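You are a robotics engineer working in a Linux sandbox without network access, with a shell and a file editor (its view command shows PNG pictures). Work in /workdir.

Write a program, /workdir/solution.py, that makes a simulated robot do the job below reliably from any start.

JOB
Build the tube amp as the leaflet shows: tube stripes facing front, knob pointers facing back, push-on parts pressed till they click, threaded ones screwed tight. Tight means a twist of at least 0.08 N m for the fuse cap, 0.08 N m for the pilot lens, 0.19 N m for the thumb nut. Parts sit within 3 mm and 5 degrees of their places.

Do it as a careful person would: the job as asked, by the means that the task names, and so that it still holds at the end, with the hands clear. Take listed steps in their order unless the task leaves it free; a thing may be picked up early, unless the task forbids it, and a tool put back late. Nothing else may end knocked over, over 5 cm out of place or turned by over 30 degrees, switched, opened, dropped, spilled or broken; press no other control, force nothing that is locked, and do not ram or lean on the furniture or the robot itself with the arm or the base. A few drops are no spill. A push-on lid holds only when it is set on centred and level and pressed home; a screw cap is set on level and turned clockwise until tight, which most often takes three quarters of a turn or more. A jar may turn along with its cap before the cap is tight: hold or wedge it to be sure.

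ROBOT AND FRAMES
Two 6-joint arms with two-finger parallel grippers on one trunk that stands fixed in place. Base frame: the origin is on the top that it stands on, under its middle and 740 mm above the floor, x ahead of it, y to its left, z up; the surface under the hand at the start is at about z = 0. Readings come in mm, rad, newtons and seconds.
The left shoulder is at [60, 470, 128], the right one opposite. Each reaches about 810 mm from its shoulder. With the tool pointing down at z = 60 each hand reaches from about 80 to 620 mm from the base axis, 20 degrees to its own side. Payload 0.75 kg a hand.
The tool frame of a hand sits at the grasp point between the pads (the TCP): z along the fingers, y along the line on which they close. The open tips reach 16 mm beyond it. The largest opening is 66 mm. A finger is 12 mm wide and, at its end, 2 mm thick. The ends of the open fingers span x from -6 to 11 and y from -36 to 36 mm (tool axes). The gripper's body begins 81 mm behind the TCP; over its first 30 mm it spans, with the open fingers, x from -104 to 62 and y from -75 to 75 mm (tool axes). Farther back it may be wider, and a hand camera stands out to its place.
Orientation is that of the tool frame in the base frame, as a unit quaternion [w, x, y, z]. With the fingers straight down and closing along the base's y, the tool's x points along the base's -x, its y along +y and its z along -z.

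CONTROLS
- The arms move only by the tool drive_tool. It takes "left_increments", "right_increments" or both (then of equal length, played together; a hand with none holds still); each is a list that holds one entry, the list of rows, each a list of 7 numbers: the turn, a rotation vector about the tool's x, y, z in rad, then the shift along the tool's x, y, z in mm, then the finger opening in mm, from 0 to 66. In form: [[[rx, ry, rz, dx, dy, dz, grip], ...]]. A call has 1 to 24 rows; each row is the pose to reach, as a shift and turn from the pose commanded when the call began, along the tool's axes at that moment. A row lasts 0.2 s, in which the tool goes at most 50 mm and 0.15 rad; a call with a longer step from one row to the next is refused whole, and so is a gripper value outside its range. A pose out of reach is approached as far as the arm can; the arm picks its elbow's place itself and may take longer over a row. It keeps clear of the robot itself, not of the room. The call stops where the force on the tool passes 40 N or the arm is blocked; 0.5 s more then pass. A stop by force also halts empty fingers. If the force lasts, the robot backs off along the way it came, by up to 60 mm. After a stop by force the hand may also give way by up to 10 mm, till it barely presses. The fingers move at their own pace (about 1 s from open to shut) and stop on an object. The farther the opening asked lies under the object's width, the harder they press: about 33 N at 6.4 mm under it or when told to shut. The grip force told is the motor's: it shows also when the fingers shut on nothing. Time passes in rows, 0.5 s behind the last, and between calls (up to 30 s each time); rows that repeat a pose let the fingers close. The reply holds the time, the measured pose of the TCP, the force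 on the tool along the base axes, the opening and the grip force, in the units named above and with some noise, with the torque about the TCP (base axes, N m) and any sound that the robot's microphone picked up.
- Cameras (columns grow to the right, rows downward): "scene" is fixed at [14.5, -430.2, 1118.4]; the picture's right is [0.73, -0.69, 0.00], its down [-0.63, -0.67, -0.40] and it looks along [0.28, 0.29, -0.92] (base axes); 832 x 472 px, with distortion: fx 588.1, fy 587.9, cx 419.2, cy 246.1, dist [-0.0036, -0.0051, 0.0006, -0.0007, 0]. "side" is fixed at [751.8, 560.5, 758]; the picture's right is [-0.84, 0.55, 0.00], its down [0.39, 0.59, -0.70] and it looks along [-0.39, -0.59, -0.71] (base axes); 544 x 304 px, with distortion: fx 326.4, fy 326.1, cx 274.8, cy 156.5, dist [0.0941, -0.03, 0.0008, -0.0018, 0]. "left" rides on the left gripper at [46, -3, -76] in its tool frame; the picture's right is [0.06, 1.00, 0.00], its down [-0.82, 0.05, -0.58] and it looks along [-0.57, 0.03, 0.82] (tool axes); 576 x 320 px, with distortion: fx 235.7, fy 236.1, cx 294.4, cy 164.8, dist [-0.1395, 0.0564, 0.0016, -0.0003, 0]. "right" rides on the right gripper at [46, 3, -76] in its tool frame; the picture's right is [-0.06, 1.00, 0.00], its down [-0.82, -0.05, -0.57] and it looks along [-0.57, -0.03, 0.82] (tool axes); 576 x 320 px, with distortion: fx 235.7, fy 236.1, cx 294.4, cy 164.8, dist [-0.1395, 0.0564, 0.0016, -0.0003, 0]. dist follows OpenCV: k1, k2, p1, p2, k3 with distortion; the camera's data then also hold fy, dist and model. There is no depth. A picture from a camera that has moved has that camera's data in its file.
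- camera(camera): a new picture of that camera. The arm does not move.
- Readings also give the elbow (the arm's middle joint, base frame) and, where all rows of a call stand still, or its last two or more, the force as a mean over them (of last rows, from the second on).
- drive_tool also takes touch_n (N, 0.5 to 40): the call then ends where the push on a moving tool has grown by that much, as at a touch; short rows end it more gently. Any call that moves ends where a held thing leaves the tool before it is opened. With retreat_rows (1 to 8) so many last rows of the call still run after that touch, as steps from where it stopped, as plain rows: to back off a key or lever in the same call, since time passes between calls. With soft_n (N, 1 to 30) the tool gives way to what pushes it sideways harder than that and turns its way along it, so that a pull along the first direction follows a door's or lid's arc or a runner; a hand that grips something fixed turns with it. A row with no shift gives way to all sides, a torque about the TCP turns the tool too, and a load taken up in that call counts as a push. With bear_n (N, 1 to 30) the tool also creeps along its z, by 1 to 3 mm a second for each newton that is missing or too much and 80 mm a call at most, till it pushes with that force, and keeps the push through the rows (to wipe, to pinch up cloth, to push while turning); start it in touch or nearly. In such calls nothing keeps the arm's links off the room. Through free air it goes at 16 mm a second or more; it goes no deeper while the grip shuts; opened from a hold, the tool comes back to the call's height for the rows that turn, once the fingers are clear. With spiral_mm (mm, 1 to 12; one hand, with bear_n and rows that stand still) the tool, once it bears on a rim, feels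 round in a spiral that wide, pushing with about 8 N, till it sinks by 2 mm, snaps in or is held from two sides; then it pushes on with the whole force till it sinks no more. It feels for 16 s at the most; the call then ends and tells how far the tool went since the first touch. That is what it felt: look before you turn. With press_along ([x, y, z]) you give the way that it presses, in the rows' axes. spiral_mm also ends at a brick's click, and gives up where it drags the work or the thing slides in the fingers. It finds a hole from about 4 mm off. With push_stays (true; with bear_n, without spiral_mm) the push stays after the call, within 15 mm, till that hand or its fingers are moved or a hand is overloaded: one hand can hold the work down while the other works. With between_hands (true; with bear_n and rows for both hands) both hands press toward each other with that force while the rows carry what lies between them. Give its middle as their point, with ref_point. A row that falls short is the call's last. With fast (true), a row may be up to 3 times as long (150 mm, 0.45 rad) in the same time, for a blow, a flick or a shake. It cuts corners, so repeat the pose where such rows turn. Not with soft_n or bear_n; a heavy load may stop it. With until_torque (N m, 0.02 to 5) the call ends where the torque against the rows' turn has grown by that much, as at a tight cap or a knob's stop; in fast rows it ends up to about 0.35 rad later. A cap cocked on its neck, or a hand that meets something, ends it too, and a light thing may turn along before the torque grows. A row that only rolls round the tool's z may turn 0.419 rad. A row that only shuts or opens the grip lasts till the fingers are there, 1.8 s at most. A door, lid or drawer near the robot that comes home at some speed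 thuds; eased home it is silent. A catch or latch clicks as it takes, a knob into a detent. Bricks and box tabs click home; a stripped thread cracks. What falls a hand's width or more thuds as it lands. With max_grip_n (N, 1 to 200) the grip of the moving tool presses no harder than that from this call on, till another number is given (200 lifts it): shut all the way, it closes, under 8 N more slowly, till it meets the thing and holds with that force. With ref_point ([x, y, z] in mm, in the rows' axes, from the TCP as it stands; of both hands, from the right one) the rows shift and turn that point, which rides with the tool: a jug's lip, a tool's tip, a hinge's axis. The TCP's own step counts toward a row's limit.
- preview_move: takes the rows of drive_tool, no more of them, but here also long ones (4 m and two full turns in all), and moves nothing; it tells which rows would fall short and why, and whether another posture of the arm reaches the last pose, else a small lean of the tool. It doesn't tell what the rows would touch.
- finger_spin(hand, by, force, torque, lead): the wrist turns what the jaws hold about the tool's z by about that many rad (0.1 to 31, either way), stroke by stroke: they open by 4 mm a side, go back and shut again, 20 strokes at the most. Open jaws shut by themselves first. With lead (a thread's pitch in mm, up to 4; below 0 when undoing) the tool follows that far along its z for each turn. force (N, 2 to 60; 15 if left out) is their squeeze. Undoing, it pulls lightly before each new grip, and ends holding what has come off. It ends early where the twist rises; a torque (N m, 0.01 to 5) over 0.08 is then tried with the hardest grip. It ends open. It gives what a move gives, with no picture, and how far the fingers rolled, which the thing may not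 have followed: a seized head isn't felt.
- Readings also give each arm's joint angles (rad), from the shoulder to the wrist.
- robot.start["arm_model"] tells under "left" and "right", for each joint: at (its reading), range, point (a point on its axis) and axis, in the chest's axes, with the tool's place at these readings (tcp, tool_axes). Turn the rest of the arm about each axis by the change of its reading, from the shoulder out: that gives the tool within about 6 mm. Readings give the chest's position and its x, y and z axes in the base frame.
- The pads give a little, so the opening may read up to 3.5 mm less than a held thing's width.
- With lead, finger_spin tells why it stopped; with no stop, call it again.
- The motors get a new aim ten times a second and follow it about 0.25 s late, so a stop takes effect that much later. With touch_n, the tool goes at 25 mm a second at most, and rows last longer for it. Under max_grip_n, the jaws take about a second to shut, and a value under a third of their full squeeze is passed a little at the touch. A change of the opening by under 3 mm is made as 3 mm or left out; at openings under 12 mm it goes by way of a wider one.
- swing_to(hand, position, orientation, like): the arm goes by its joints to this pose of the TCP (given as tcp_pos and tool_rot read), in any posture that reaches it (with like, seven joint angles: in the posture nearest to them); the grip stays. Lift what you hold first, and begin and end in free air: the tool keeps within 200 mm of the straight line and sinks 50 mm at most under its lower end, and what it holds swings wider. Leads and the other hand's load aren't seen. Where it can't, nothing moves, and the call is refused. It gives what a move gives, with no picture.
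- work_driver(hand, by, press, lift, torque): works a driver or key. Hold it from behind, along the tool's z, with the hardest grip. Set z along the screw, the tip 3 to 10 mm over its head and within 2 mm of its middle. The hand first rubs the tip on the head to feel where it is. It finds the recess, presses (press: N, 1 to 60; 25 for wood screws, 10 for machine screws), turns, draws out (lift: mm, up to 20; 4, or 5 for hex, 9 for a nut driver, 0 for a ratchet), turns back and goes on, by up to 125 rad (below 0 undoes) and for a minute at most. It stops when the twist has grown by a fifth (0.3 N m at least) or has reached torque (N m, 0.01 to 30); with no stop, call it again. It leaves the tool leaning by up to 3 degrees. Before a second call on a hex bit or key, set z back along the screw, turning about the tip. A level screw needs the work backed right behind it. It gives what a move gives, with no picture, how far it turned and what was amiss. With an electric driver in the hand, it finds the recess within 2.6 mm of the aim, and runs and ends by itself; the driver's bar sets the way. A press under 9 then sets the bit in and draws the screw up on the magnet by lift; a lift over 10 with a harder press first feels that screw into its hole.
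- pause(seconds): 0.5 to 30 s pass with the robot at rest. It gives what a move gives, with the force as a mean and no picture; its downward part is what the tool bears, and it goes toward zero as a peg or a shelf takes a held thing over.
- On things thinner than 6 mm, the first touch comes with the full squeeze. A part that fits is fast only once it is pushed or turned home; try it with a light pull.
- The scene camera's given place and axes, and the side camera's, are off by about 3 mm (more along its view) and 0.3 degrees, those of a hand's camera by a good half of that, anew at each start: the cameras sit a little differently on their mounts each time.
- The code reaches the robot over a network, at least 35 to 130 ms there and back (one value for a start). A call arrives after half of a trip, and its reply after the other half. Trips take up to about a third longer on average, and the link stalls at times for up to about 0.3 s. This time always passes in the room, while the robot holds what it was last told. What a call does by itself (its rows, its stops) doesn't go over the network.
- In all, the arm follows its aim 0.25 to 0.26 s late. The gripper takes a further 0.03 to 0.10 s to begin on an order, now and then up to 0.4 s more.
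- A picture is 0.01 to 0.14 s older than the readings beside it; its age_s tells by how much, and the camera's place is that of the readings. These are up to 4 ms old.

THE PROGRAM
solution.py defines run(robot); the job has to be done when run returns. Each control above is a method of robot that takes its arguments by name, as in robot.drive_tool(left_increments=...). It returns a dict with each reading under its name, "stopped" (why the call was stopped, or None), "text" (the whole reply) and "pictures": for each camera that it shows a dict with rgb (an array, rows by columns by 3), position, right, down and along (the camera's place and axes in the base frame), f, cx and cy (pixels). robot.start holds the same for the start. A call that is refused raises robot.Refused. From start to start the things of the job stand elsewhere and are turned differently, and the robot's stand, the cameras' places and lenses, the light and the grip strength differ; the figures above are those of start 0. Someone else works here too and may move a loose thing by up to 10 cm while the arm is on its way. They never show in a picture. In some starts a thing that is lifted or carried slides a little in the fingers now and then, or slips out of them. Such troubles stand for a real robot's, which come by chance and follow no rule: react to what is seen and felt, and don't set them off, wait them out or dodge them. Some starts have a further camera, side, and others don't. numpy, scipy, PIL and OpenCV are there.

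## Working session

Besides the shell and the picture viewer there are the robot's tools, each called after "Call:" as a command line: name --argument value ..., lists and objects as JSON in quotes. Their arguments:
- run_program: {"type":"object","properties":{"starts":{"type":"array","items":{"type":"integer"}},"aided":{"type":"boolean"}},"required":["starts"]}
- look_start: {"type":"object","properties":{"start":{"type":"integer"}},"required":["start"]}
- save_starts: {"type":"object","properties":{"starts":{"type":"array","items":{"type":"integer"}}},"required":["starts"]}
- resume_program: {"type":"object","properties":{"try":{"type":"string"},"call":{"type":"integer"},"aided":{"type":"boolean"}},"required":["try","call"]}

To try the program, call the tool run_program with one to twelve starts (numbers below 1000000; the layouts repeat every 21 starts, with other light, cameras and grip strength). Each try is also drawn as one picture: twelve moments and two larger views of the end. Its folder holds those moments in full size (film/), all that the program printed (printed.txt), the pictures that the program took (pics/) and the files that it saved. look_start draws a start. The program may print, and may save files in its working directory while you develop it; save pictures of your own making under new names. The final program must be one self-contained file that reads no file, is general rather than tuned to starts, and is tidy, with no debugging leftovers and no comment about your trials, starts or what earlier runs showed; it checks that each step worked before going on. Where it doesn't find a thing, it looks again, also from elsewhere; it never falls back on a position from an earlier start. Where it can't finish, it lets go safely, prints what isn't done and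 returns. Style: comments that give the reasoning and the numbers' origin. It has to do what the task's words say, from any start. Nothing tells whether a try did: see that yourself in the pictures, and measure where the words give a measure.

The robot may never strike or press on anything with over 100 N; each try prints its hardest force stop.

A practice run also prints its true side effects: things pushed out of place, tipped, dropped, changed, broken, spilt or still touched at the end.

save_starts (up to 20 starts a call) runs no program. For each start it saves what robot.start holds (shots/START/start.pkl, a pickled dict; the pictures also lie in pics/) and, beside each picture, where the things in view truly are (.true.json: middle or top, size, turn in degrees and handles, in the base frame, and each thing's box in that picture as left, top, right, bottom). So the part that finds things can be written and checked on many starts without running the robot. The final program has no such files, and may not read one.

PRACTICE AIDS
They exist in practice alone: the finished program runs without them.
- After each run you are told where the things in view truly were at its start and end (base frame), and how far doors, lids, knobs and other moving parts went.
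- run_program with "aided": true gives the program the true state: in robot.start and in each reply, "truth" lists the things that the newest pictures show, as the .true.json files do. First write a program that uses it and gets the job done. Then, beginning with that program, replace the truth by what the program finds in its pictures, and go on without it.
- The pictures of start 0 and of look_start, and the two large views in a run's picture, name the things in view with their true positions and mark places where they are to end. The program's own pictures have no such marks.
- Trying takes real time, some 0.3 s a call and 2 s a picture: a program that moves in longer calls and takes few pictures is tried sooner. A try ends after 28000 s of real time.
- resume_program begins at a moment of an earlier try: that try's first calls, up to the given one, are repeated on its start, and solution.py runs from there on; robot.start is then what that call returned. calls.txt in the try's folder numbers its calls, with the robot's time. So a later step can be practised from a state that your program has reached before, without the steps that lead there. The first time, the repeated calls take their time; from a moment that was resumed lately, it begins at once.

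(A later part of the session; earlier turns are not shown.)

View /workdir/v/a.png

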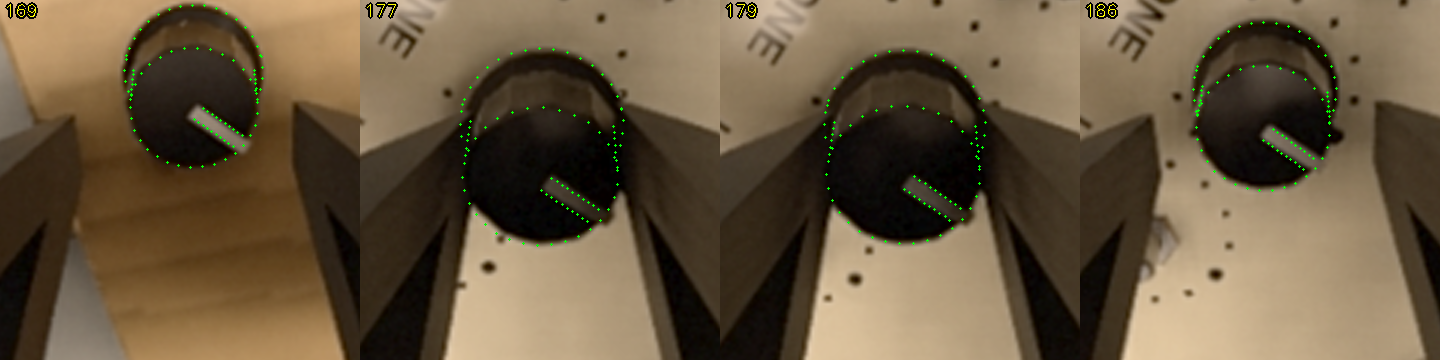

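```bash
cd /workdir && ls && wc -l src/*.py
```

```text
ba.py
ba2.pkl
ba2.py
body.py
build.py
cal.pkl
cal2.pkl
cam0.py
chassis_p.pkl
core.py
dv.py
ed.py
em.py
fake.py
go.sh
kin0.py
lib0.py
lv.py
old
pics
poses.pkl
pr.sh
runs
sheet.py
shots
show.py
solution.py
src
start0
sv.py
t1.py
t10.py
t11.py
t12.py
t13.py
t14.py
t15.py
t16.py
t17.py
t18.py
t19.py
t2.py
t20.py
t21.py
t22.py
t23.py
t24.py
t25.py
t26.py
t27.py
t28.py
t29.py
t3.py
t30.py
t31.py
t32.py
t33.py
t34.py
t35.py
t4.py
t5.py
t6.py
t7.py
t8.py
t9.py
tr.sh
tt.py
v
x
  174 src/a_geometry.py
   89 src/b_body.py
  250 src/c_view.py
  190 src/d_shapes.py
  149 src/e_arm.py
  267 src/e_things.py
  327 src/f_cell.py
  132 src/g_plan.py
  140 src/h_hands.py
   56 src/i_job.py
 1774 total
```

```bash
cd /workdir && cat src/a_geometry.py src/b_body.py
```

```text
"""Builds the tube amp of the leaflet with two arms.

Units are mm, rad, N and s. A pose is a 4 x 4 matrix; "world" is the base frame as the cameras see it.
"""
import itertools
from dataclasses import dataclass, field

import cv2
import numpy as np
from scipy.linalg import block_diag
from scipy.spatial.transform import Rotation

# ------------------------------------------------------------------------------------------------
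# Geometry
# ------------------------------------------------------------------------------------------------

X, Y, Z = np.eye(3)
rad = np.radians
norm = np.linalg.norm
inv = np.linalg.inv


class Trouble(Exception):
    """A step did not work; its caller may try it again in another way."""


class Wedged(Trouble):
    """A part lies so close to other things that it can't be taken."""


def unit(v):
    return v / np.maximum(norm(v, axis=-1, keepdims=True), 1e-12)


def angle_between(a, b):
    return np.arccos(np.clip((unit(a) * unit(b)).sum(-1), -1, 1))


def wrap(angle):
    return (angle + np.pi) % (2 * np.pi) - np.pi


def pose(position=(0, 0, 0), rotation=np.eye(3)):
    """One pose, or a stack of them."""
    position = np.asarray(position, float)
    out = np.zeros(np.broadcast_shapes(position.shape[:-1], rotation.shape[:-2]) + (4, 4))
    out[..., :3, :3], out[..., :3, 3], out[..., 3, 3] = rotation, position, 1
    return out


def shift(x=0.0, y=0.0, z=0.0):
    return pose(np.stack(np.broadcast_arrays(x, y, z), -1))


def rotation(vector):
    vector = np.asarray(vector, float)
    return Rotation.from_rotvec(vector.reshape(-1, 3)).as_matrix().reshape(vector.shape[:-1] + (3, 3))


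def rotation_vector(matrix):
    return Rotation.from_matrix(matrix.reshape(-1, 3, 3)).as_rotvec().reshape(matrix.shape[:-2] + (3,))


def turn(axis, angle):
    return pose(rotation=rotation(np.multiply.outer(angle, axis)))


def apply(frame, points):
    return np.asarray(points, float) @ np.swapaxes(frame[..., :3, :3], -1, -2) + frame[..., None, :3, 3]


def place_of(frame):
    return frame[..., :3, 3]


def axis_of(frame):
    return frame[..., :3, 2]


def yaw_of(frame):
    return np.arctan2(frame[..., 1, 0], frame[..., 0, 0])


def nudged(frame, twist):
    """The frame turned about its own origin and shifted, by (turn, shift) along the outer axes."""
    twist = np.asarray(twist, float)
    return pose(place_of(frame) + twist[..., 3:], rotation(twist[..., :3]) @ frame[..., :3, :3])


def twist_between(start, end):
    """The (turn, shift) for which nudged(start, ...) is end."""
    turned = rotation_vector(end[..., :3, :3] @ np.swapaxes(start[..., :3, :3], -1, -2))
    return np.concatenate([turned, place_of(end) - place_of(start)], -1)


def aligned(frame, direction):
    """The frame with its z turned onto the direction by the shortest way."""
    about = np.cross(axis_of(frame), direction)
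    return nudged(frame, np.r_[unit(about) * angle_between(axis_of(frame), direction), 0, 0, 0])


def skew(v):
    return np.array([[0, -v[2], v[1]], [v[2], 0, -v[0]], [-v[1], v[0], 0]])


def carried(offset):
    """Maps a twist at one point of a rigid body to the twist at a point that far from it."""
    out = np.eye(6)
    out[3:, :3] = -skew(offset)
    return out


def spread(degrees, mm):
    """A twist's covariance from the standard deviations of its turn and shift."""
    return np.diag(np.r_[rad(np.broadcast_to(degrees, 3)), np.broadcast_to(mm, 3)] ** 2)


@dataclass(eq=False)
class Solid:
    """A box, or a cylinder along its z, centred on its frame."""
    frame: np.ndarray
    half: np.ndarray
    round: bool = False

    def moved(self, frame):
        return Solid(frame @ self.frame, self.half, self.round)

    def local(self, points):
        return (points - place_of(self.frame)) @ self.frame[:3, :3]

    def distance(self, points):
        """Signed distance of the points from the surface."""
        p = np.abs(self.local(points))
        if self.round:
            over = np.stack([np.hypot(p[..., 0], p[..., 1]), p[..., 2]], -1) - self.half[1:]
        else:
            over = p - self.half
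        return norm(np.maximum(over, 0), axis=-1) + np.minimum(over.max(-1), 0)

    def hides(self, points, eye, grow=0.0):
        """Whether the line of sight from the eye passes through the solid before it reaches each point."""
        start, half = self.local(eye), self.half + grow
        ray = self.local(points) - start + 1e-9
        ends = np.stack([(-half - start) / ray, (half - start) / ray])
        enter, leave = ends.min(0).max(-1), ends.max(0).min(-1)
        if self.round:
            a, b = (ray[..., :2] ** 2).sum(-1), ray[..., :2] @ start[:2]
            root = np.sqrt(np.maximum(b * b - a * (start[:2] @ start[:2] - half[0] ** 2), 0))
            enter, leave = np.maximum(enter, (-b - root) / a), np.minimum(leave, (-b + root) / a)
        return (enter < leave) & (leave > 0) & ((1 - enter) * norm(ray, axis=-1) > 1.5 + 3 * max(grow, 0))


def box(xs, ys, zs):
    spans = np.array([xs, ys, zs], float)
    return Solid(pose(spans.mean(1)), np.abs(spans[:, 1] - spans[:, 0]) / 2)


def cylinder(x, y, zs, radius):
    return Solid(shift(x, y, np.mean(zs)), np.array([radius, radius, abs(zs[1] - zs[0]) / 2]), True)


def clearance(solids, centres, radii):
    """The least gap between the solids and each set of spheres (centres: ... x n x 3)."""
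    radii = np.broadcast_to(radii, centres.shape[-2])
    sets = centres.reshape(-1, len(radii), 3)
    gaps = np.full(len(sets), 25.0)  # larger gaps all count the same
    low, high = (sets - radii[:, None]).min(1), (sets + radii[:, None]).max(1)
    for solid in solids:
        reach = np.abs(solid.frame[:3, :3]) @ solid.half
        near = np.maximum(low - place_of(solid.frame) - reach, place_of(solid.frame) - reach - high).max(1) < np.maximum(gaps, 0)
        if near.any():
            gaps[near] = np.minimum(gaps[near], (solid.distance(sets[near]) - radii).min(1))
    return gaps.reshape(centres.shape[:-2])


# ------------------------------------------------------------------------------------------------
# The arms' and hands' shape
# ------------------------------------------------------------------------------------------------

# Link lengths as in robot.start["arm_model"], taken at zero angles: the upper arm has a crank.
UPPER_ARM, CRANK, FOREARM, WRIST_TO_TCP = np.hypot(59.55, 300), np.arctan2(59.55, 300), 300.0, 199.8
JOINT_AXES = (Z, Y, Y, Z, Y, Z)
JOINT_LINKS = ((0, 0, 0), (0, 0, 0), (59.55, 0, 300), (0, 0, 200), (0, 0, 100), (0, 0, WRIST_TO_TCP))
# Inside the true ranges by about 0.12 rad, and away from the stretched elbow and the straight wrist.
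JOINT_LOW = np.array([-2.0, -1.2, 0.45, -2.9, 0.22, -2.92])
JOINT_HIGH = np.array([2.0, 1.10, 2.9, 2.9, 2.08, 2.92])
HAND_DOWN = turn(Y, np.pi)
FULL_OPENING = 66.0
TIP, PAD = 16.0, 2.5  # the finger tips reach this far beyond the TCP, and their middle lies at this x

# A finger's sections from tip to root, measured in pictures of one hand taken by the other:
# z, x from, x to, and the inner and outer face counted from the tip's inner face.
FINGER = np.array([[16, -4, 8, 0, 2], [0, -8, 13, 1, 8], [-14, -12, 17, 2.5, 14], [-34, -20, 22, 4, 22],
                   [-55, -29, 32, 6, 27], [-78, -24, 26, 6, 27]], float)


def joint_frames(shoulder, joints):
    """The frame after each joint; the last one is the tool's."""
    frames, frame = [], pose(shoulder)
    for i, (axis, link) in enumerate(zip(JOINT_AXES, JOINT_LINKS)):
        frame = frame @ pose(link) @ turn(axis, joints[..., i])
        frames.append(frame)
    return frames


def jacobian(shoulder, joints):
    """The tool's twist for a small turn of each joint."""
    frames = joint_frames(shoulder, joints)
    axes = np.array([frame[:3, :3] @ axis for frame, axis in zip(frames, JOINT_AXES)])
    levers = place_of(frames[-1]) - np.array([place_of(frame) for frame in frames])
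    return np.hstack([axes, np.cross(axes, levers)]).T


def solve_joints(shoulder, tool):
    """Joint angles for the tool's poses with the elbow up and the wrist bent down; nan where out of reach."""
    x, y, z = np.moveaxis(place_of(tool) - WRIST_TO_TCP * axis_of(tool) - shoulder, -1, 0)
    out, far = np.hypot(x, y), np.sqrt(x * x + y * y + z * z)
    with np.errstate(invalid="ignore"):
        lift = np.arctan2(out, z) - CRANK - np.arccos((UPPER_ARM ** 2 + far ** 2 - FOREARM ** 2) / (2 * UPPER_ARM * far))
        elbow = np.pi + CRANK - np.arccos((UPPER_ARM ** 2 + FOREARM ** 2 - far ** 2) / (2 * UPPER_ARM * FOREARM))
    waist = np.arctan2(y, x)
    m = turn(Y, -np.nan_to_num(lift + elbow)) @ turn(Z, -waist) @ tool
    return np.stack([waist, lift, elbow, np.arctan2(m[..., 1, 2], m[..., 0, 2]),
                     np.arccos(np.clip(m[..., 2, 2], -1, 1)), np.arctan2(m[..., 2, 1], -m[..., 2, 0])], -1)


def joint_slack(joints):
    """How far the tightest joint is inside its working range; below zero if it is outside."""
    return np.nan_to_num(np.minimum(joints - JOINT_LOW, JOINT_HIGH - joints).min(-1), nan=-1.0)


def finger_spheres():
    """One finger, filled with spheres: rows of x, y from the inner face, z and radius."""
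    rows = []
    for z in (15, 12, 8, 3, -3, -11, -21, -33, -47, -64):
        x0, x1, inner, outer = (np.interp(z, FINGER[::-1, 0], FINGER[::-1, i]) for i in range(1, 5))
        radius = (outer - inner) / 2
        count = int(np.clip(np.ceil((x1 - x0) / (2 * radius)), 3, 4))
        rows += [(x, inner + radius, z, radius) for x in np.linspace(x0 + radius, x1 - radius, count)]
    return np.array(rows)


FINGER_SPHERES = finger_spheres()
# Rail, hand camera, camera bracket opposite it and wrist, within the task's bounds of the gripper's body.
BODY_SPHERES = np.array([(x, y, -95, 19) for x in (-22, 11) for y in np.linspace(-60, 60, 7)]
                        + [(32, 0, -86, 12), (49, 0, -85, 15), (-50, 0, -116, 18), (-66, 0, -116, 20)]
                        + [(x, y, z, 17) for x, z in ((-88, -102), (-80, -124)) for y in (-9, 9)]
                        + [(0, 0, z, 37) for z in (-125, -150, -175, -200)], float)


def hand_spheres(opening):
    """The hand as spheres in tool axes: rows of x, y, z and radius."""
    finger = FINGER_SPHERES + [0, opening / 2, 0, 0]
    return np.vstack([finger, finger * [1, -1, 1, 1], BODY_SPHERES])


def arm_spheres(shoulder, joints):
    """Centres and radii of spheres that cover the forearm and the upper arm."""
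    frames = joint_frames(shoulder, joints)
    root, elbow, wrist = (place_of(frames[i])[..., None, :] for i in (1, 2, 4))
    along = np.linspace(0, 1, 8)[:, None]
    return np.concatenate([root + along * (elbow - root), elbow + along * (wrist - elbow)], -2), np.full(16, 42.0)
```

```bash
cd /workdir && cat src/c_view.py src/d_shapes.py
```

```text
# ------------------------------------------------------------------------------------------------
# Pictures, and fitting the edges of a model to them
# ------------------------------------------------------------------------------------------------

PAINTS = ("red", "blue", "green", "orange", "brass", "grey", "dark", "glint")


def paint_maps(rgb):
    """Which of the paints each pixel may be, a bit for each. Ratios of colours don't change with the light: the grey table has
    about 0.1 for log red/green and -0.13 for log blue/green in every camera, the boards' wood 0.33 and -0.43."""
    red, green, blue = np.moveaxis(cv2.GaussianBlur(np.log(rgb + 12), (0, 0), 0.8), -1, 0)
    warm, cold = red - green, blue - green
    grey, dark = (warm < 0.45) & (np.abs(cold + 0.1) < 0.21), (warm < 0.6) & (cold < 0.1) & (green < np.log(65))
    glint = cv2.dilate(np.abs(cv2.Laplacian(blue, -1)), np.ones((3, 3))) > 0.1
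    return np.packbits([warm > 0.7, cold > 0.2, (warm < -0.15) & (cold < -0.2), (warm > 0.48) & (cold < -0.3),
                        (np.abs(warm - 0.27) < 0.37) & (cold < -0.6), grey, dark, glint], 0, bitorder="little")[0]


def ring(x, y, z, radius, polarity=0, count=28):
    """Edge points of a level circle. An edge point is a row of position, tangent and polarity:
    +1 where the picture gets lighter outward, -1 where darker, 0 where that depends on the light."""
    a = np.linspace(0, 2 * np.pi, count, endpoint=False)
    c, s, zero = np.cos(a), np.sin(a), np.zeros(count)
    return np.c_[x + radius * c, y + radius * s, z + zero, -s, c, zero, polarity + zero]


def line(start, end, polarity=0, count=25):
    """Edge points of a straight line; "outward" is to its right, seen from above."""
    tangent = unit(np.subtract(end, start, dtype=float))
    return np.c_[np.linspace(start, end, count), np.tile(tangent, (count, 1)), np.full(count, polarity)]


def moved_edges(frame, edges):
    return np.c_[apply(frame, edges[:, :3]), edges[:, 3:6] @ frame[:3, :3].T, edges[:, 6]]


def camera_pose(picture):
    axes = np.array([picture["right"], picture["down"], picture["along"]], float).T
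    return pose(picture["position"], rotation(rotation_vector(axes)))


class View:
    """A picture with its lens and the camera's pose in the world."""

    def __init__(self, picture, camera):
        self.camera, self.frame = camera, camera_pose(picture)
        self.joints, self.tracked = None, False  # for a hand's camera: its arm's posture, and whether it made out the chassis
        rgb = np.asarray(picture["rgb"], np.float32)
        self.height, self.width = rgb.shape[:2]
        self.focal = np.array([picture["f"], picture.get("fy", picture["f"])], float)
        self.centre = np.array([picture["cx"], picture["cy"]], float)
        self.dist = np.array(picture.get("dist", np.zeros(5)), float)
        self.blocked = np.zeros(rgb.shape[:2], bool)
        # In logarithms an edge is as strong in the shade as in the light; the 25 keeps the grain of black down.
        self.log, self.paints = cv2.GaussianBlur(np.log(rgb + 25), (0, 0), 0.7), paint_maps(rgb)
        self.doubt = spread(0.3, 3)  # of the camera's pose
        self.known_slopes = {}

    @property
    def eye(self):
        return place_of(self.frame)

    def pixels(self, local):
        """Pixels of points given in the camera's axes; far outside the picture if they can't be seen."""
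        depth = np.maximum(local[..., 2], 1e-3)
        x, y = local[..., 0] / depth, local[..., 1] / depth
        k1, k2, p1, p2, k3 = self.dist
        r2 = np.minimum(x * x + y * y, 4.0)  # the lens polynomial holds only within the picture
        gain = 1 + r2 * (k1 + r2 * (k2 + r2 * k3))
        bent = np.stack([x * gain + 2 * p1 * x * y + p2 * (r2 + 2 * x * x),
                         y * gain + 2 * p2 * x * y + p1 * (r2 + 2 * y * y)], -1)
        return np.clip(bent * self.focal + self.centre, -5000, 5000)

    def project(self, points, frame=None):
        frame = self.frame if frame is None else frame
        return self.pixels((points - frame[..., None, :3, 3]) @ frame[..., :3, :3])

    def lookup(self, image, uv):
        """The image's values at the nearest pixels."""
        return image[np.clip(np.rint(uv[..., 1]), 0, self.height - 1).astype(int),
                     np.clip(np.rint(uv[..., 0]), 0, self.width - 1).astype(int)]

    def shows(self, uv):
        """Whether these pixels are in the picture and not covered by the hand's own fingers."""
        inside = (uv > 2).all(-1) & (uv[..., 0] < self.width - 3) & (uv[..., 1] < self.height - 3)
        return inside & ~self.lookup(self.blocked, uv)

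    def sees(self, points, solids=(), grow=0.0):
        seen = self.shows(self.project(points))
        for solid in solids:
            seen[seen] = ~solid.hides(points[seen], self.eye, grow)
        return seen

    def block_fingers(self, tool_in_camera, opening):
        """Masks the fingers, with three pixels to spare for the camera's mounting error."""
        mask = np.zeros(self.blocked.shape, np.uint8)
        for side in (-1, 1):
            rings = np.array([[(x, side * (opening / 2 + y), z) for x in (x0, x1) for y in (inner, outer)]
                              for z, x0, x1, inner, outer in FINGER])
            steps = np.linspace(rings[:-1], rings[1:], 5, axis=1).reshape(-1, 4, 3)
            for corners in np.concatenate([steps[:-1], steps[1:]], 1):
                local = apply(tool_in_camera, corners)
                if local[:, 2].min() > 5:
                    cv2.fillConvexPoly(mask, cv2.convexHull(np.rint(self.pixels(local)).astype(np.int32)), 1)
        self.blocked = cv2.dilate(mask, np.ones((7, 7), np.uint8)) > 0

    def normals(self, edges, frame=None):
        """Pixels of the edge points and the picture's directions across the edges."""
        uv = self.project(edges[..., :3], frame)
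        along = unit(self.project(edges[..., :3] + 0.2 * edges[..., 3:6], frame) - uv)
        return uv, np.stack([-along[..., 1], along[..., 0]], -1)

    def slopes(self, blur):
        """The direction of the strongest change of colour at each pixel, at full length only for clear edges."""
        if blur not in self.known_slopes:
            smooth = cv2.GaussianBlur(self.log, (0, 0), blur)
            both = np.stack([cv2.Sobel(smooth, -1, 1, 0), cv2.Sobel(smooth, -1, 0, 1)], -1) / 8
            channel = (both ** 2).sum(-1).argmax(-1)
            best = np.take_along_axis(both, channel[..., None, None], 2)[:, :, 0]
            best /= norm(best, axis=-1, keepdims=True) + 0.02
            best[self.blocked] = best[[0, -1]] = best[:, [0, -1]] = 0
            self.known_slopes[blur] = best.astype(np.float16)  # dozens of views are kept at a time
        return self.known_slopes[blur]

    def agreement(self, slopes, uv, across, polarity):
        """About 1 for an edge point on a picture's edge of its direction, about 0 anywhere else."""
        slope = self.lookup(slopes, uv).astype(float)
        crossing = (slope * across).sum(-1)
        return np.where(polarity == 0, 2.75 * np.abs(crossing) - 1.75 * norm(slope, axis=-1), crossing * polarity)

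    def find_edges(self, edges, reach):
        """Seeks each edge point across its edge, preferring near ones. Gives which were found, where, and the normals."""
        uv, across = self.normals(edges)
        steps = np.arange(-reach - 1, reach + 1.01, 0.5)
        grid = (uv[:, None] + steps[:, None] * across[:, None]).astype(np.float32)
        profile = cv2.remap(self.log, grid[..., 0], grid[..., 1], cv2.INTER_CUBIC, borderMode=cv2.BORDER_REPLICATE)
        change = profile[:, 2:] - profile[:, :-2]
        strength = norm(change, axis=2) * (change.sum(2) * edges[:, 6:7] >= 0)
        before, here, after, steps = strength[:, :-2], strength[:, 1:-1], strength[:, 2:], steps[2:-2]
        score = np.where((here > before) & (here >= after), np.minimum(here, 0.25), 0) * np.exp(-0.85 * (steps / reach) ** 2)
        best = np.arange(len(edges)), score.argmax(1)
        fraction = 0.25 * (before[best] - after[best]) / np.minimum(before[best] - 2 * here[best] + after[best], -1e-6)
        found = score[best] > 0.035
        return found, (uv + (steps[best[1]] + fraction)[:, None] * across)[found], across[found]

    def find_dots(self, points, reach):
        """Seeks small dark dots. Gives which were found, and where."""
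        grey = cv2.transform(self.log, np.full((1, 3), 1 / 3))
        darkness = cv2.GaussianBlur(grey, (0, 0), 2.2) - cv2.GaussianBlur(grey, (0, 0), 0.6)
        steps = np.arange(-reach, reach + 0.01, 0.25)
        offsets = np.stack(np.meshgrid(steps, steps), -1).reshape(-1, 2)
        grid = (self.project(points)[:, None] + offsets).astype(np.float32)
        values = cv2.remap(darkness, grid[..., 0], grid[..., 1], cv2.INTER_CUBIC)
        best = values.argmax(1)
        found = (np.abs(offsets[best]).max(1) < reach) & (values.max(1) > 0.025)
        return found, grid[np.arange(len(points)), best][found]


def likeness(view, shape, frames, blur):
    """For each of a stack of poses: how well the shape's edges and paints agree with the picture, from 0
    to about 1, and what share of it is in the picture."""
    frames, edges, spots = shape.sketches(frames, view.eye)
    cameras = inv(frames) @ view.frame
    uv, across = view.normals(edges, cameras)
    shown = view.shows(uv)
    score = (view.agreement(view.slopes(blur), uv, across, edges[..., 6]) * shown).sum(-1) / (shown.sum(-1) + 1)
    if spots is not None:
        uv, paint = view.project(spots[..., :3], cameras), spots[..., 3].astype(int)
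        counted = view.shows(uv) & (paint >= 0)
        right = (view.lookup(view.paints, uv) >> paint) % 2 == 1
        score = (0.15 + 0.85 * score) * (0.25 + 0.75 * ((right & counted).sum(-1) + 0.7) / (counted.sum(-1) + 1))
    return score, shown.mean(-1)


def robust_step(residuals, size, prior_offset, prior_weight, scale, noise=1.0):
    """One Gauss-Newton step for `size` unknowns with a prior, in which far-off residuals count little.
    residuals(step) gives pixels for a stack of steps. Returns the step and the information in the residuals."""
    table = residuals(np.vstack([np.zeros(size), 1e-4 * np.eye(size)]))
    slope = (table[0] - table[1:]).T / 1e-4
    weight = 1 / (1 + (table[0] / scale) ** 2) / noise ** 2
    information = slope.T @ (slope * weight[:, None])
    return np.linalg.solve(information + prior_weight,
                           slope.T @ (weight * table[0]) - prior_weight @ prior_offset), information


@dataclass
class Fit:
    frame: np.ndarray
    information: np.ndarray  # what the picture alone tells on the frame's twist
    hits: int  # marks that lie on the picture's own
    share: float

    def alone(self, prior, covariance):
        """Takes the prior out of the fit again. Gives the twist that the picture alone speaks for, and its covariance."""
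        noise = inv(self.information + 1e-3 * inv(covariance))
        return noise @ (self.information + inv(covariance)) @ twist_between(prior, self.frame), noise


def fit(view, shape, prior, covariance, solids=()):
    """Moves a shape from its prior pose till its edges and dots meet the picture's. None if too little of it is in view."""
    def visible(frame):
        edges, dots = shape.marks(apply(inv(frame), [view.eye])[0])
        places = apply(frame, dots)
        near = norm(places - view.eye, axis=1) < 1.25 * view.focal[0]  # farther dots are under 2 px
        return edges[view.sees(apply(frame, edges[:, :3]), solids)], dots[near & view.sees(places, solids)]

    def cameras(frame, twists):
        return inv(nudged(frame, twists)) @ view.frame

    weight, (edges, dots) = inv(covariance), visible(prior)
    if len(edges) < 20:
        return None

    # The less is known, the more poses are drawn from the prior; each is also slid across the picture.
    some = edges[::1 + len(edges) // 200]
    draws = np.random.default_rng(0).multivariate_normal(np.zeros(6), covariance, 300)
    blur = np.median(np.std(view.project(some[:, :3], cameras(prior, draws[:30])), axis=0).max(-1))
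    draws = np.vstack([np.zeros(6), draws[:int(np.clip(blur ** 2, 0, 300))]])
    reach = int(np.clip(2 * blur, 4, 12)) // 2 * 2
    slides, starts = np.mgrid[-reach:reach + 1:2, -reach:reach + 1:2].reshape(2, -1).T, []
    for draw, uv, across in zip(draws, *view.normals(some, cameras(prior, draws))):
        score = view.agreement(view.slopes(1.3), uv + slides[:, None], across, some[:, 6]).mean(-1)
        starts.append((score.max(), nudged(prior, draw), uv + slides[score.argmax()]))

    fits = []
    for _, frame, wanted in sorted(starts, key=lambda start: -start[0])[:4]:
        step, _ = robust_step(lambda d: (wanted - view.project(some[:, :3], cameras(frame, d))).reshape(len(d), -1),
                              6, twist_between(prior, frame), weight, 1e3)
        frame = nudged(frame, step)
        for reach in (4, 3, 2, 2):
            edges, dots = visible(frame)
            if len(edges) < 20:
                break
            on_edge, edge_uv, across = view.find_edges(moved_edges(frame, edges), reach)
            on_dot, dot_uv = view.find_dots(apply(frame, dots), min(reach, 3)) if len(dots) else ([], np.zeros((0, 2)))

            def residuals(d):
                frames = cameras(frame, d)
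                return np.hstack([((edge_uv - view.project(edges[on_edge, :3], frames)) * across).sum(-1),
                                  1.5 * (dot_uv - view.project(dots[on_dot], frames)).reshape(len(d), -1)])
            for _ in range(3):
                step, information = robust_step(residuals, 6, twist_between(prior, frame), weight, 0.3 * reach)
                frame = nudged(frame, step)
        else:
            hits = int((np.abs(residuals(np.zeros((1, 6)))) < 0.8).sum())
            fits.append(Fit(frame, information, hits, hits / (len(edges) + 2 * len(dots))))
    return max(fits, key=lambda found: found.hits, default=None)


# ------------------------------------------------------------------------------------------------
# What the things look like
# ------------------------------------------------------------------------------------------------
# All sizes come from fitting these models to close hand-camera pictures taken from many sides.

class Printed:
    """A shape whose edges and dots lie on its top, so that the same ones show from anywhere above."""

    def __init__(self, edges, dots=()):
        self.edges, self.dots = np.vstack(edges), np.reshape(dots, (-1, 3))

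    def marks(self, eye):
        return self.edges, self.dots

    def sketches(self, frames, eye):
        return frames, self.edges[::1 + len(self.edges) // 150], None


class Turned:
    """A shape that is round about its z. Its origin is the middle of its lower end."""

    def __init__(self, outline, rims, bends=(), glass=None, paints=(), mark=()):
        """Outline, rims and bends are pairs of z and radius. The outline bounds what is opaque, from the
        bottom up. Rims always show as edges; bends, the soft corners of a dome, only where the sight grazes
        them. Glass is a clear wall: z from, z to and radius. Paints are z, radius and colour of places on
        the surface. The mark is the edges of a stripe or pointer."""
        self.outline = np.array(outline, float)
        self.height = self.outline[-1, 0]
        self.walls = [(*low, *high) for low, high in zip(self.outline, self.outline[1:]) if high[0] - low[0] > 1.4]
        if glass:
            self.walls.append((glass[0], glass[2], glass[1], glass[2]))
        self.rims, self.bends = (np.vstack([np.zeros((0, 7))] + [ring(0, 0, z, r, 0, int(8 + 2.4 * r)) for z, r in circles])
                                 for circles in (rims, bends))
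        self.mark = np.vstack(mark) if mark else None
        spots = np.array([(r * np.cos(a), r * np.sin(a), z, PAINTS.index(paint))
                          for z, r, paint in paints for a in rad([-50, -25, 0, 25, 50])])
        # For searching: a fixed number of edge points and painted spots, as seen from every 10 degrees of height.
        self.edge_table, self.spot_table = [], []
        for angle in rad(np.arange(5, 180, 10)):
            eye = 300 * (np.sin(angle) * X + np.cos(angle) * Z) + self.height / 2 * Z
            edges, shown = self.marks(eye)[0], ~self.covers(spots[:, :3], eye)
            self.edge_table.append(edges[np.linspace(0, len(edges) - 1, 60).astype(int)])
            self.spot_table.append(np.c_[spots[:, :3], np.where(shown, spots[:, 3], -1)])
        self.edge_table, self.spot_table = np.array(self.edge_table), np.array(self.spot_table)

    def facing(self, points, eye, dz):
        """Above zero where the wall dz higher than each point is turned toward the eye."""
        z, radius = points[:, 2] + dz, np.hypot(points[:, 0], points[:, 1])
        slope = (np.interp(z + 0.01, *self.outline.T) - np.interp(z - 0.01, *self.outline.T)) / 0.02
        return (np.c_[points[:, :2], -slope * radius] * (eye - points)).sum(1)

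    def covers(self, points, eye):
        """Whether the shape hides these points of its own from the eye."""
        ray = points[..., None, :] + unit(eye - points)[..., None, :] * np.geomspace(1, 70, 16)[:, None]
        radius = np.interp(ray[..., 2], *self.outline.T, left=0, right=0)
        return (np.hypot(ray[..., 0], ray[..., 1]) < radius - 0.2).any(-1)

    def marks(self, eye):
        """The edges that an eye at this place sees, and no dots."""
        grazed = self.facing(self.bends[:, :3], eye, -0.1) * self.facing(self.bends[:, :3], eye, 0.1) < 0
        edges = [self.rims, self.bends[grazed]]
        for z0, r0, z1, r1 in self.walls:
            graze = (r0 + (r1 - r0) / (z1 - z0) * (eye[2] - z0)) / np.hypot(*eye[:2])
            for side in (-1, 1) * int(abs(graze) < 1):
                a = np.arctan2(eye[1], eye[0]) + side * np.arccos(graze)
                out, count = np.array([np.cos(a), np.sin(a), 0]), int(np.ceil((z1 - z0) / 2.5))
                edges.append(line(r0 * out + z0 * Z, r1 * out + z1 * Z, 0, 2 * count + 1)[1::2])
        edges = np.vstack(edges)
        return edges[~self.covers(edges[:, :3], eye)], np.zeros((0, 3))

    def shows_mark(self, eyes, cosine=0.3):
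        """Whether the mark is turned well toward these eyes: a pointer lies on the top, a stripe on the wall."""
        middle = self.mark[:, :3].mean(0)
        outward = Z if middle[2] >= self.height else unit(middle * [1, 1, 0])
        return unit(eyes - middle) @ outward > cosine

    def sketches(self, frames, eye):
        """The frames turned to face the eye, and the tabled edges and spots for each."""
        x, y, z = np.einsum("ni,nij->jn", eye - place_of(frames), frames[:, :3, :3])
        row = np.minimum(np.arctan2(np.hypot(x, y), z - self.height / 2) // rad(10), 17).astype(int)
        return frames @ turn(Z, np.arctan2(y, x)), self.edge_table[row], self.spot_table[row]


class Marked:
    """A turned shape together with its stripe or pointer, once it is known roughly where that is."""

    def __init__(self, shape):
        self.shape = shape

    def marks(self, eye):
        edges, dots = self.shape.marks(eye)
        return np.vstack([edges] + [self.shape.mark] * int(self.shape.shows_mark(eye))), dots


def rectangle(x, y, z, polarity=0, count=25, corner=6):
    """Edge points of a level rectangle with these half sides, without its corners."""
    corners = np.array([(-x, -y, z), (x, -y, z), (x, y, z), (-x, y, z)], float)
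    return np.vstack([line(a + corner * unit(b - a), b - corner * unit(b - a), polarity, count)
                      for a, b in zip(corners, np.roll(corners, -1, 0))])


# The chassis's frame lies on the table under the middle octal socket; x runs to the right and y to the back.
PLATE = 56.0
FUSE_AT, LENS_AT = (-155.0, -82.0), (157.0, -82.0)
KNOBS_AT = [(x, -72.0) for x in (34.0, 73.0, 112.0)]
SMALL_AT = [(x, -60.0) for x in (-104.0, -58.0, -12.0)]
CLAMPS_AT = [(x, 74.0) for x in (-29.0, 29.0)]
OCTALS_AT = [(x, 0.0) for x in (-58.0, 0.0, 58.0)]
POSTS_AT = [(x, 0.0) for x in (-104.0, 104.0)]
FUSE_TOP, LENS_TOP, SHAFT_TOP, SMALL_TOP, CLAMP_TOP, OCTAL_TOP = 79.0, 66.0, 70.0, 64.5, 68.0, 71.0
POST_TOP, STUD_TOP = 160.0, 180.0

CHASSIS = Printed(
    [ring(*at, OCTAL_TOP - 0.55, 17.8, 0, 40) for at in OCTALS_AT]
    + [ring(*at, SMALL_TOP, 12.1, -1) for at in SMALL_AT] + [ring(*at, SMALL_TOP - 1, 6.2, 1, 20) for at in SMALL_AT]
    + [ring(*at, CLAMP_TOP, 15.7, 1, 36) for at in CLAMPS_AT]
    + [ring(*FUSE_AT, FUSE_TOP, 8.9, 0, 20), ring(*LENS_AT, LENS_TOP - 0.4, 10, 0, 20), ring(*LENS_AT, LENS_TOP, 7.5, 0, 20),
       line((-178.8, 105, 53.5), (-178.8, -105, 53.5), -1), line((178.8, -105, 53.5), (178.8, 105, 53.5), -1),
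       line((170, 110.1, 52), (-170, 110.1, 52), -1, 40), line((-170, -110.1, 52), (170, -110.1, 52), -1, 40)],
    # Printed dots round the knob shafts, and the octal sockets' pin holes but for the two beside the keyway.
    [(x + 16.2 * np.sin(a), y + 16.2 * np.cos(a), PLATE) for x, y in KNOBS_AT for a in rad(np.arange(-135, 136, 27))]
    + [(x + 8.9 * np.cos(a), y + 8.9 * np.sin(a), OCTAL_TOP) for x, y in OCTALS_AT for a in rad(np.arange(-22.5, 203, 45))])
CHASSIS_BODY = box((-184, 184), (-110, 110), (0, PLATE))
CHASSIS_FITTINGS = (
    [box((side * 88, side * 171), (63, 96), (PLATE, PLATE + 62)) for side in (-1, 1)]
    + [box((side * 99, side * 160), (50, 108), (PLATE, PLATE + 54)) for side in (-1, 1)]
    + [cylinder(*at, (PLATE, POST_TOP), 7) for at in POSTS_AT] + [cylinder(*at, (POST_TOP, STUD_TOP), 3) for at in POSTS_AT]
    + [cylinder(*at, (PLATE, OCTAL_TOP), 18) for at in OCTALS_AT] + [cylinder(*at, (PLATE, SMALL_TOP), 12) for at in SMALL_AT]
    + [cylinder(*at, (PLATE, CLAMP_TOP), 18) for at in CLAMPS_AT] + [cylinder(*at, (PLATE, SHAFT_TOP), 3) for at in KNOBS_AT]
    + [cylinder(*FUSE_AT, (PLATE, FUSE_TOP), 9), cylinder(*LENS_AT, (PLATE, LENS_TOP), 10)])

# Two boards hold the parts: one has rings for the tubes, the other rings for fuse and lens and rests for the guard.
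BOARD_TOP = 8.0
BOARD_BODY = box((-126, 126), (-99, 99), (0, BOARD_TOP))
SMALL_RINGS, BIG_RINGS = ([(x, y) for y in (-62.0, 0.0, 62.0)] for x in (-96.0, -32.0))
FUSE_RING, LENS_RING = (90.0, 68.0), (90.0, 12.0)
TUBE_BOARD = Printed([rectangle(126, 99, BOARD_TOP, 0, 30)] + [ring(*at, 16, 13.3, 1, 12) for at in SMALL_RINGS]
                     + [ring(*at, 23.5, 18, 1, 12) for at in BIG_RINGS])
TUBE_BOARD_FITTINGS = [cylinder(*at, (0, 16), 13.5) for at in SMALL_RINGS] + [cylinder(*at, (0, 23.5), 18) for at in BIG_RINGS]
KNOB_BOARD = Printed([rectangle(126, 99, BOARD_TOP, 0, 30), ring(*FUSE_RING, 30, 8.9, 0, 20), ring(*FUSE_RING, 30, 3.7, 0, 10),
                      ring(*LENS_RING, 16, 10.4, 0, 20), ring(*LENS_RING, 16, 6.4, 0, 14)])
KNOB_BOARD_FITTINGS = ([cylinder(*FUSE_RING, (0, 30), 9), cylinder(*LENS_RING, (0, 16), 10.5)]
                       + [box((x - 6, x + 6), (-90, -30), (0, 20)) for x in (-65, 65)])

# The leaflet stands on a wedge, 422 wide, and leans back by 28 degrees. Its frame lies at the middle of its foot.
LEAN = turn(Y, rad(28))
LEAFLET = Printed([moved_edges(LEAN, edges) for edges in (line((0, 205, 1), (0, -205, 1), -1, 60),
                                                          line((0, 211, 10), (0, 211, 200)), line((0, -211, 10), (0, -211, 200)))])
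LEAFLET_BODY = box((0, 150), (-213, 213), (-80, 310)).moved(LEAN)


def octal_tube(height, base):
    """A big tube: spigot, base with its stripe, and in the glass a mica disc, the anode and a mirror dome."""
    dome = [(height - 8, 13.4), (height - 4, 11.2)]
    return Turned([(0, 4), (14, 4), (14, 15.8), (34, 15.8), (34, 4), (42, 4), (42, 13), (42.6, 13), (42.6, 7),
                   (height - 12.3, 7), (height - 12.3, 14.2), *dome, (height + 0.8, 0)],
                  [(14, 15.8), (34, 15.8), (42.6, 13), (42.6, 7), (height - 12.3, 14.2)], dome, (34, height - 11, 14.3),
                  [(20, 15.8, base), (28, 15.8, base), (52, 7, "dark"), (height - 22, 7, "dark")],
                  [line((3.1, -16.1, 17), (3.1, -16.1, 32), -1, 10), line((-3.1, -16.1, 32), (-3.1, -16.1, 17), -1, 10)])


GUARD_BODY = box((-118, 118), (-23, 23), (0, 8))
LENS_DOME = [(20.3, 8.3), (22.7, 6.9), (24.1, 3.9)]
SMALL_DOME = [(46.4, 10), (50.8, 7.6)]
SHAPES = {
    "fuse cap": Turned([(0, 3), (21.3, 3), (21.3, 12.1), (35, 12.1)], [(0, 3), (21.3, 12.1), (35, 12.1)],
                       paints=[(2, 3, "glint"), (19, 3, "glint"), (28, 12.1, "grey"), (35, 6, "grey")]),
    "pilot lens": Turned([(0, 6), (7, 6), (7, 11.7), (18, 11.7), (18, 9.1), *LENS_DOME, (24.6, 0)],
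                         [(0, 6), (7, 6), (7, 11.7), (18, 11.7), (18, 9.1)], LENS_DOME,
                         paints=[(*at, "green") for at in LENS_DOME] + [(3, 6, "glint"), (12, 11.7, "glint")]),
    "knob": Turned([(0, 12.5), (2, 12.5), (2, 10.9), (18, 10.3)], [(0, 3.2), (1, 12.5), (18, 10.3)],
                   paints=[(0, 8, "dark"), (1, 12.5, "dark"), (7, 10.7, "dark"), (13, 10.5, "dark"), (18, 7, "grey")],
                   mark=[line((1.2, 1, 18), (1.2, 9, 18), -1, 10), line((-1.2, 9, 18), (-1.2, 1, 18), -1, 10)]),
    "small tube": Turned([(0, 1), (14, 1), (14, 9.3), (14.5, 9.3), (14.5, 5.1), (43.6, 5.1), (43.6, 10.3), *SMALL_DOME, (54.7, 0)],
                         [(14.5, 9.3), (14.5, 5.1), (43.6, 10.3)], SMALL_DOME, (7, 45, 10.5),
                         [(z, 5.1, "dark") for z in (19, 26, 33)] + [(52.5, 4, "grey")]),
    "shield": Turned([(0, 14.8), (10, 14.8), (13, 14.3), (60.2, 14.3), (62, 13)], [(0, 14.8), (0, 13.5), (62, 13), (62, 6.7)],
                     [(60.2, 14.3)], paints=[(z, 14.3, "red") for z in (15, 31, 47)] + [(62, 10, "red")]),
    "capacitor": Turned([(0, 13), (1, 14), (75, 14), (76, 13)], [(76, 11.5)], [(0, 13), (1, 14), (75, 14), (76, 13)],
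                        paints=[(z, 14, "blue") for z in (15, 38, 61)] + [(0, 6, "blue"), (76, 6, "grey")]),
    "power tube": octal_tube(92, "dark"),
    "rectifier": octal_tube(84, "orange"),
    "guard": Printed([rectangle(118, 23, 8, 0, 20)] + [ring(x, 0, 8, 3.6, 0, 14) for x in (-104, 104)]
                     + [line((x + 2.6 * side, -14 * side, 8.4), (x + 2.6 * side, 14 * side, 8.4), -1, 4)
                        for x in np.arange(-78, 79, 12) for side in (-1, 1)]),
    "thumb nut": Turned([(0, 7), (4, 7), (4, 12.8), (14, 12.8)], [(0, 3.1), (0, 7), (4, 12.8), (14, 12.8), (14, 3.1)],
                        paints=[(4, 10, "brass"), (9, 12.8, "brass"), (14, 10, "brass"), (14, 6, "brass")]),
}
```

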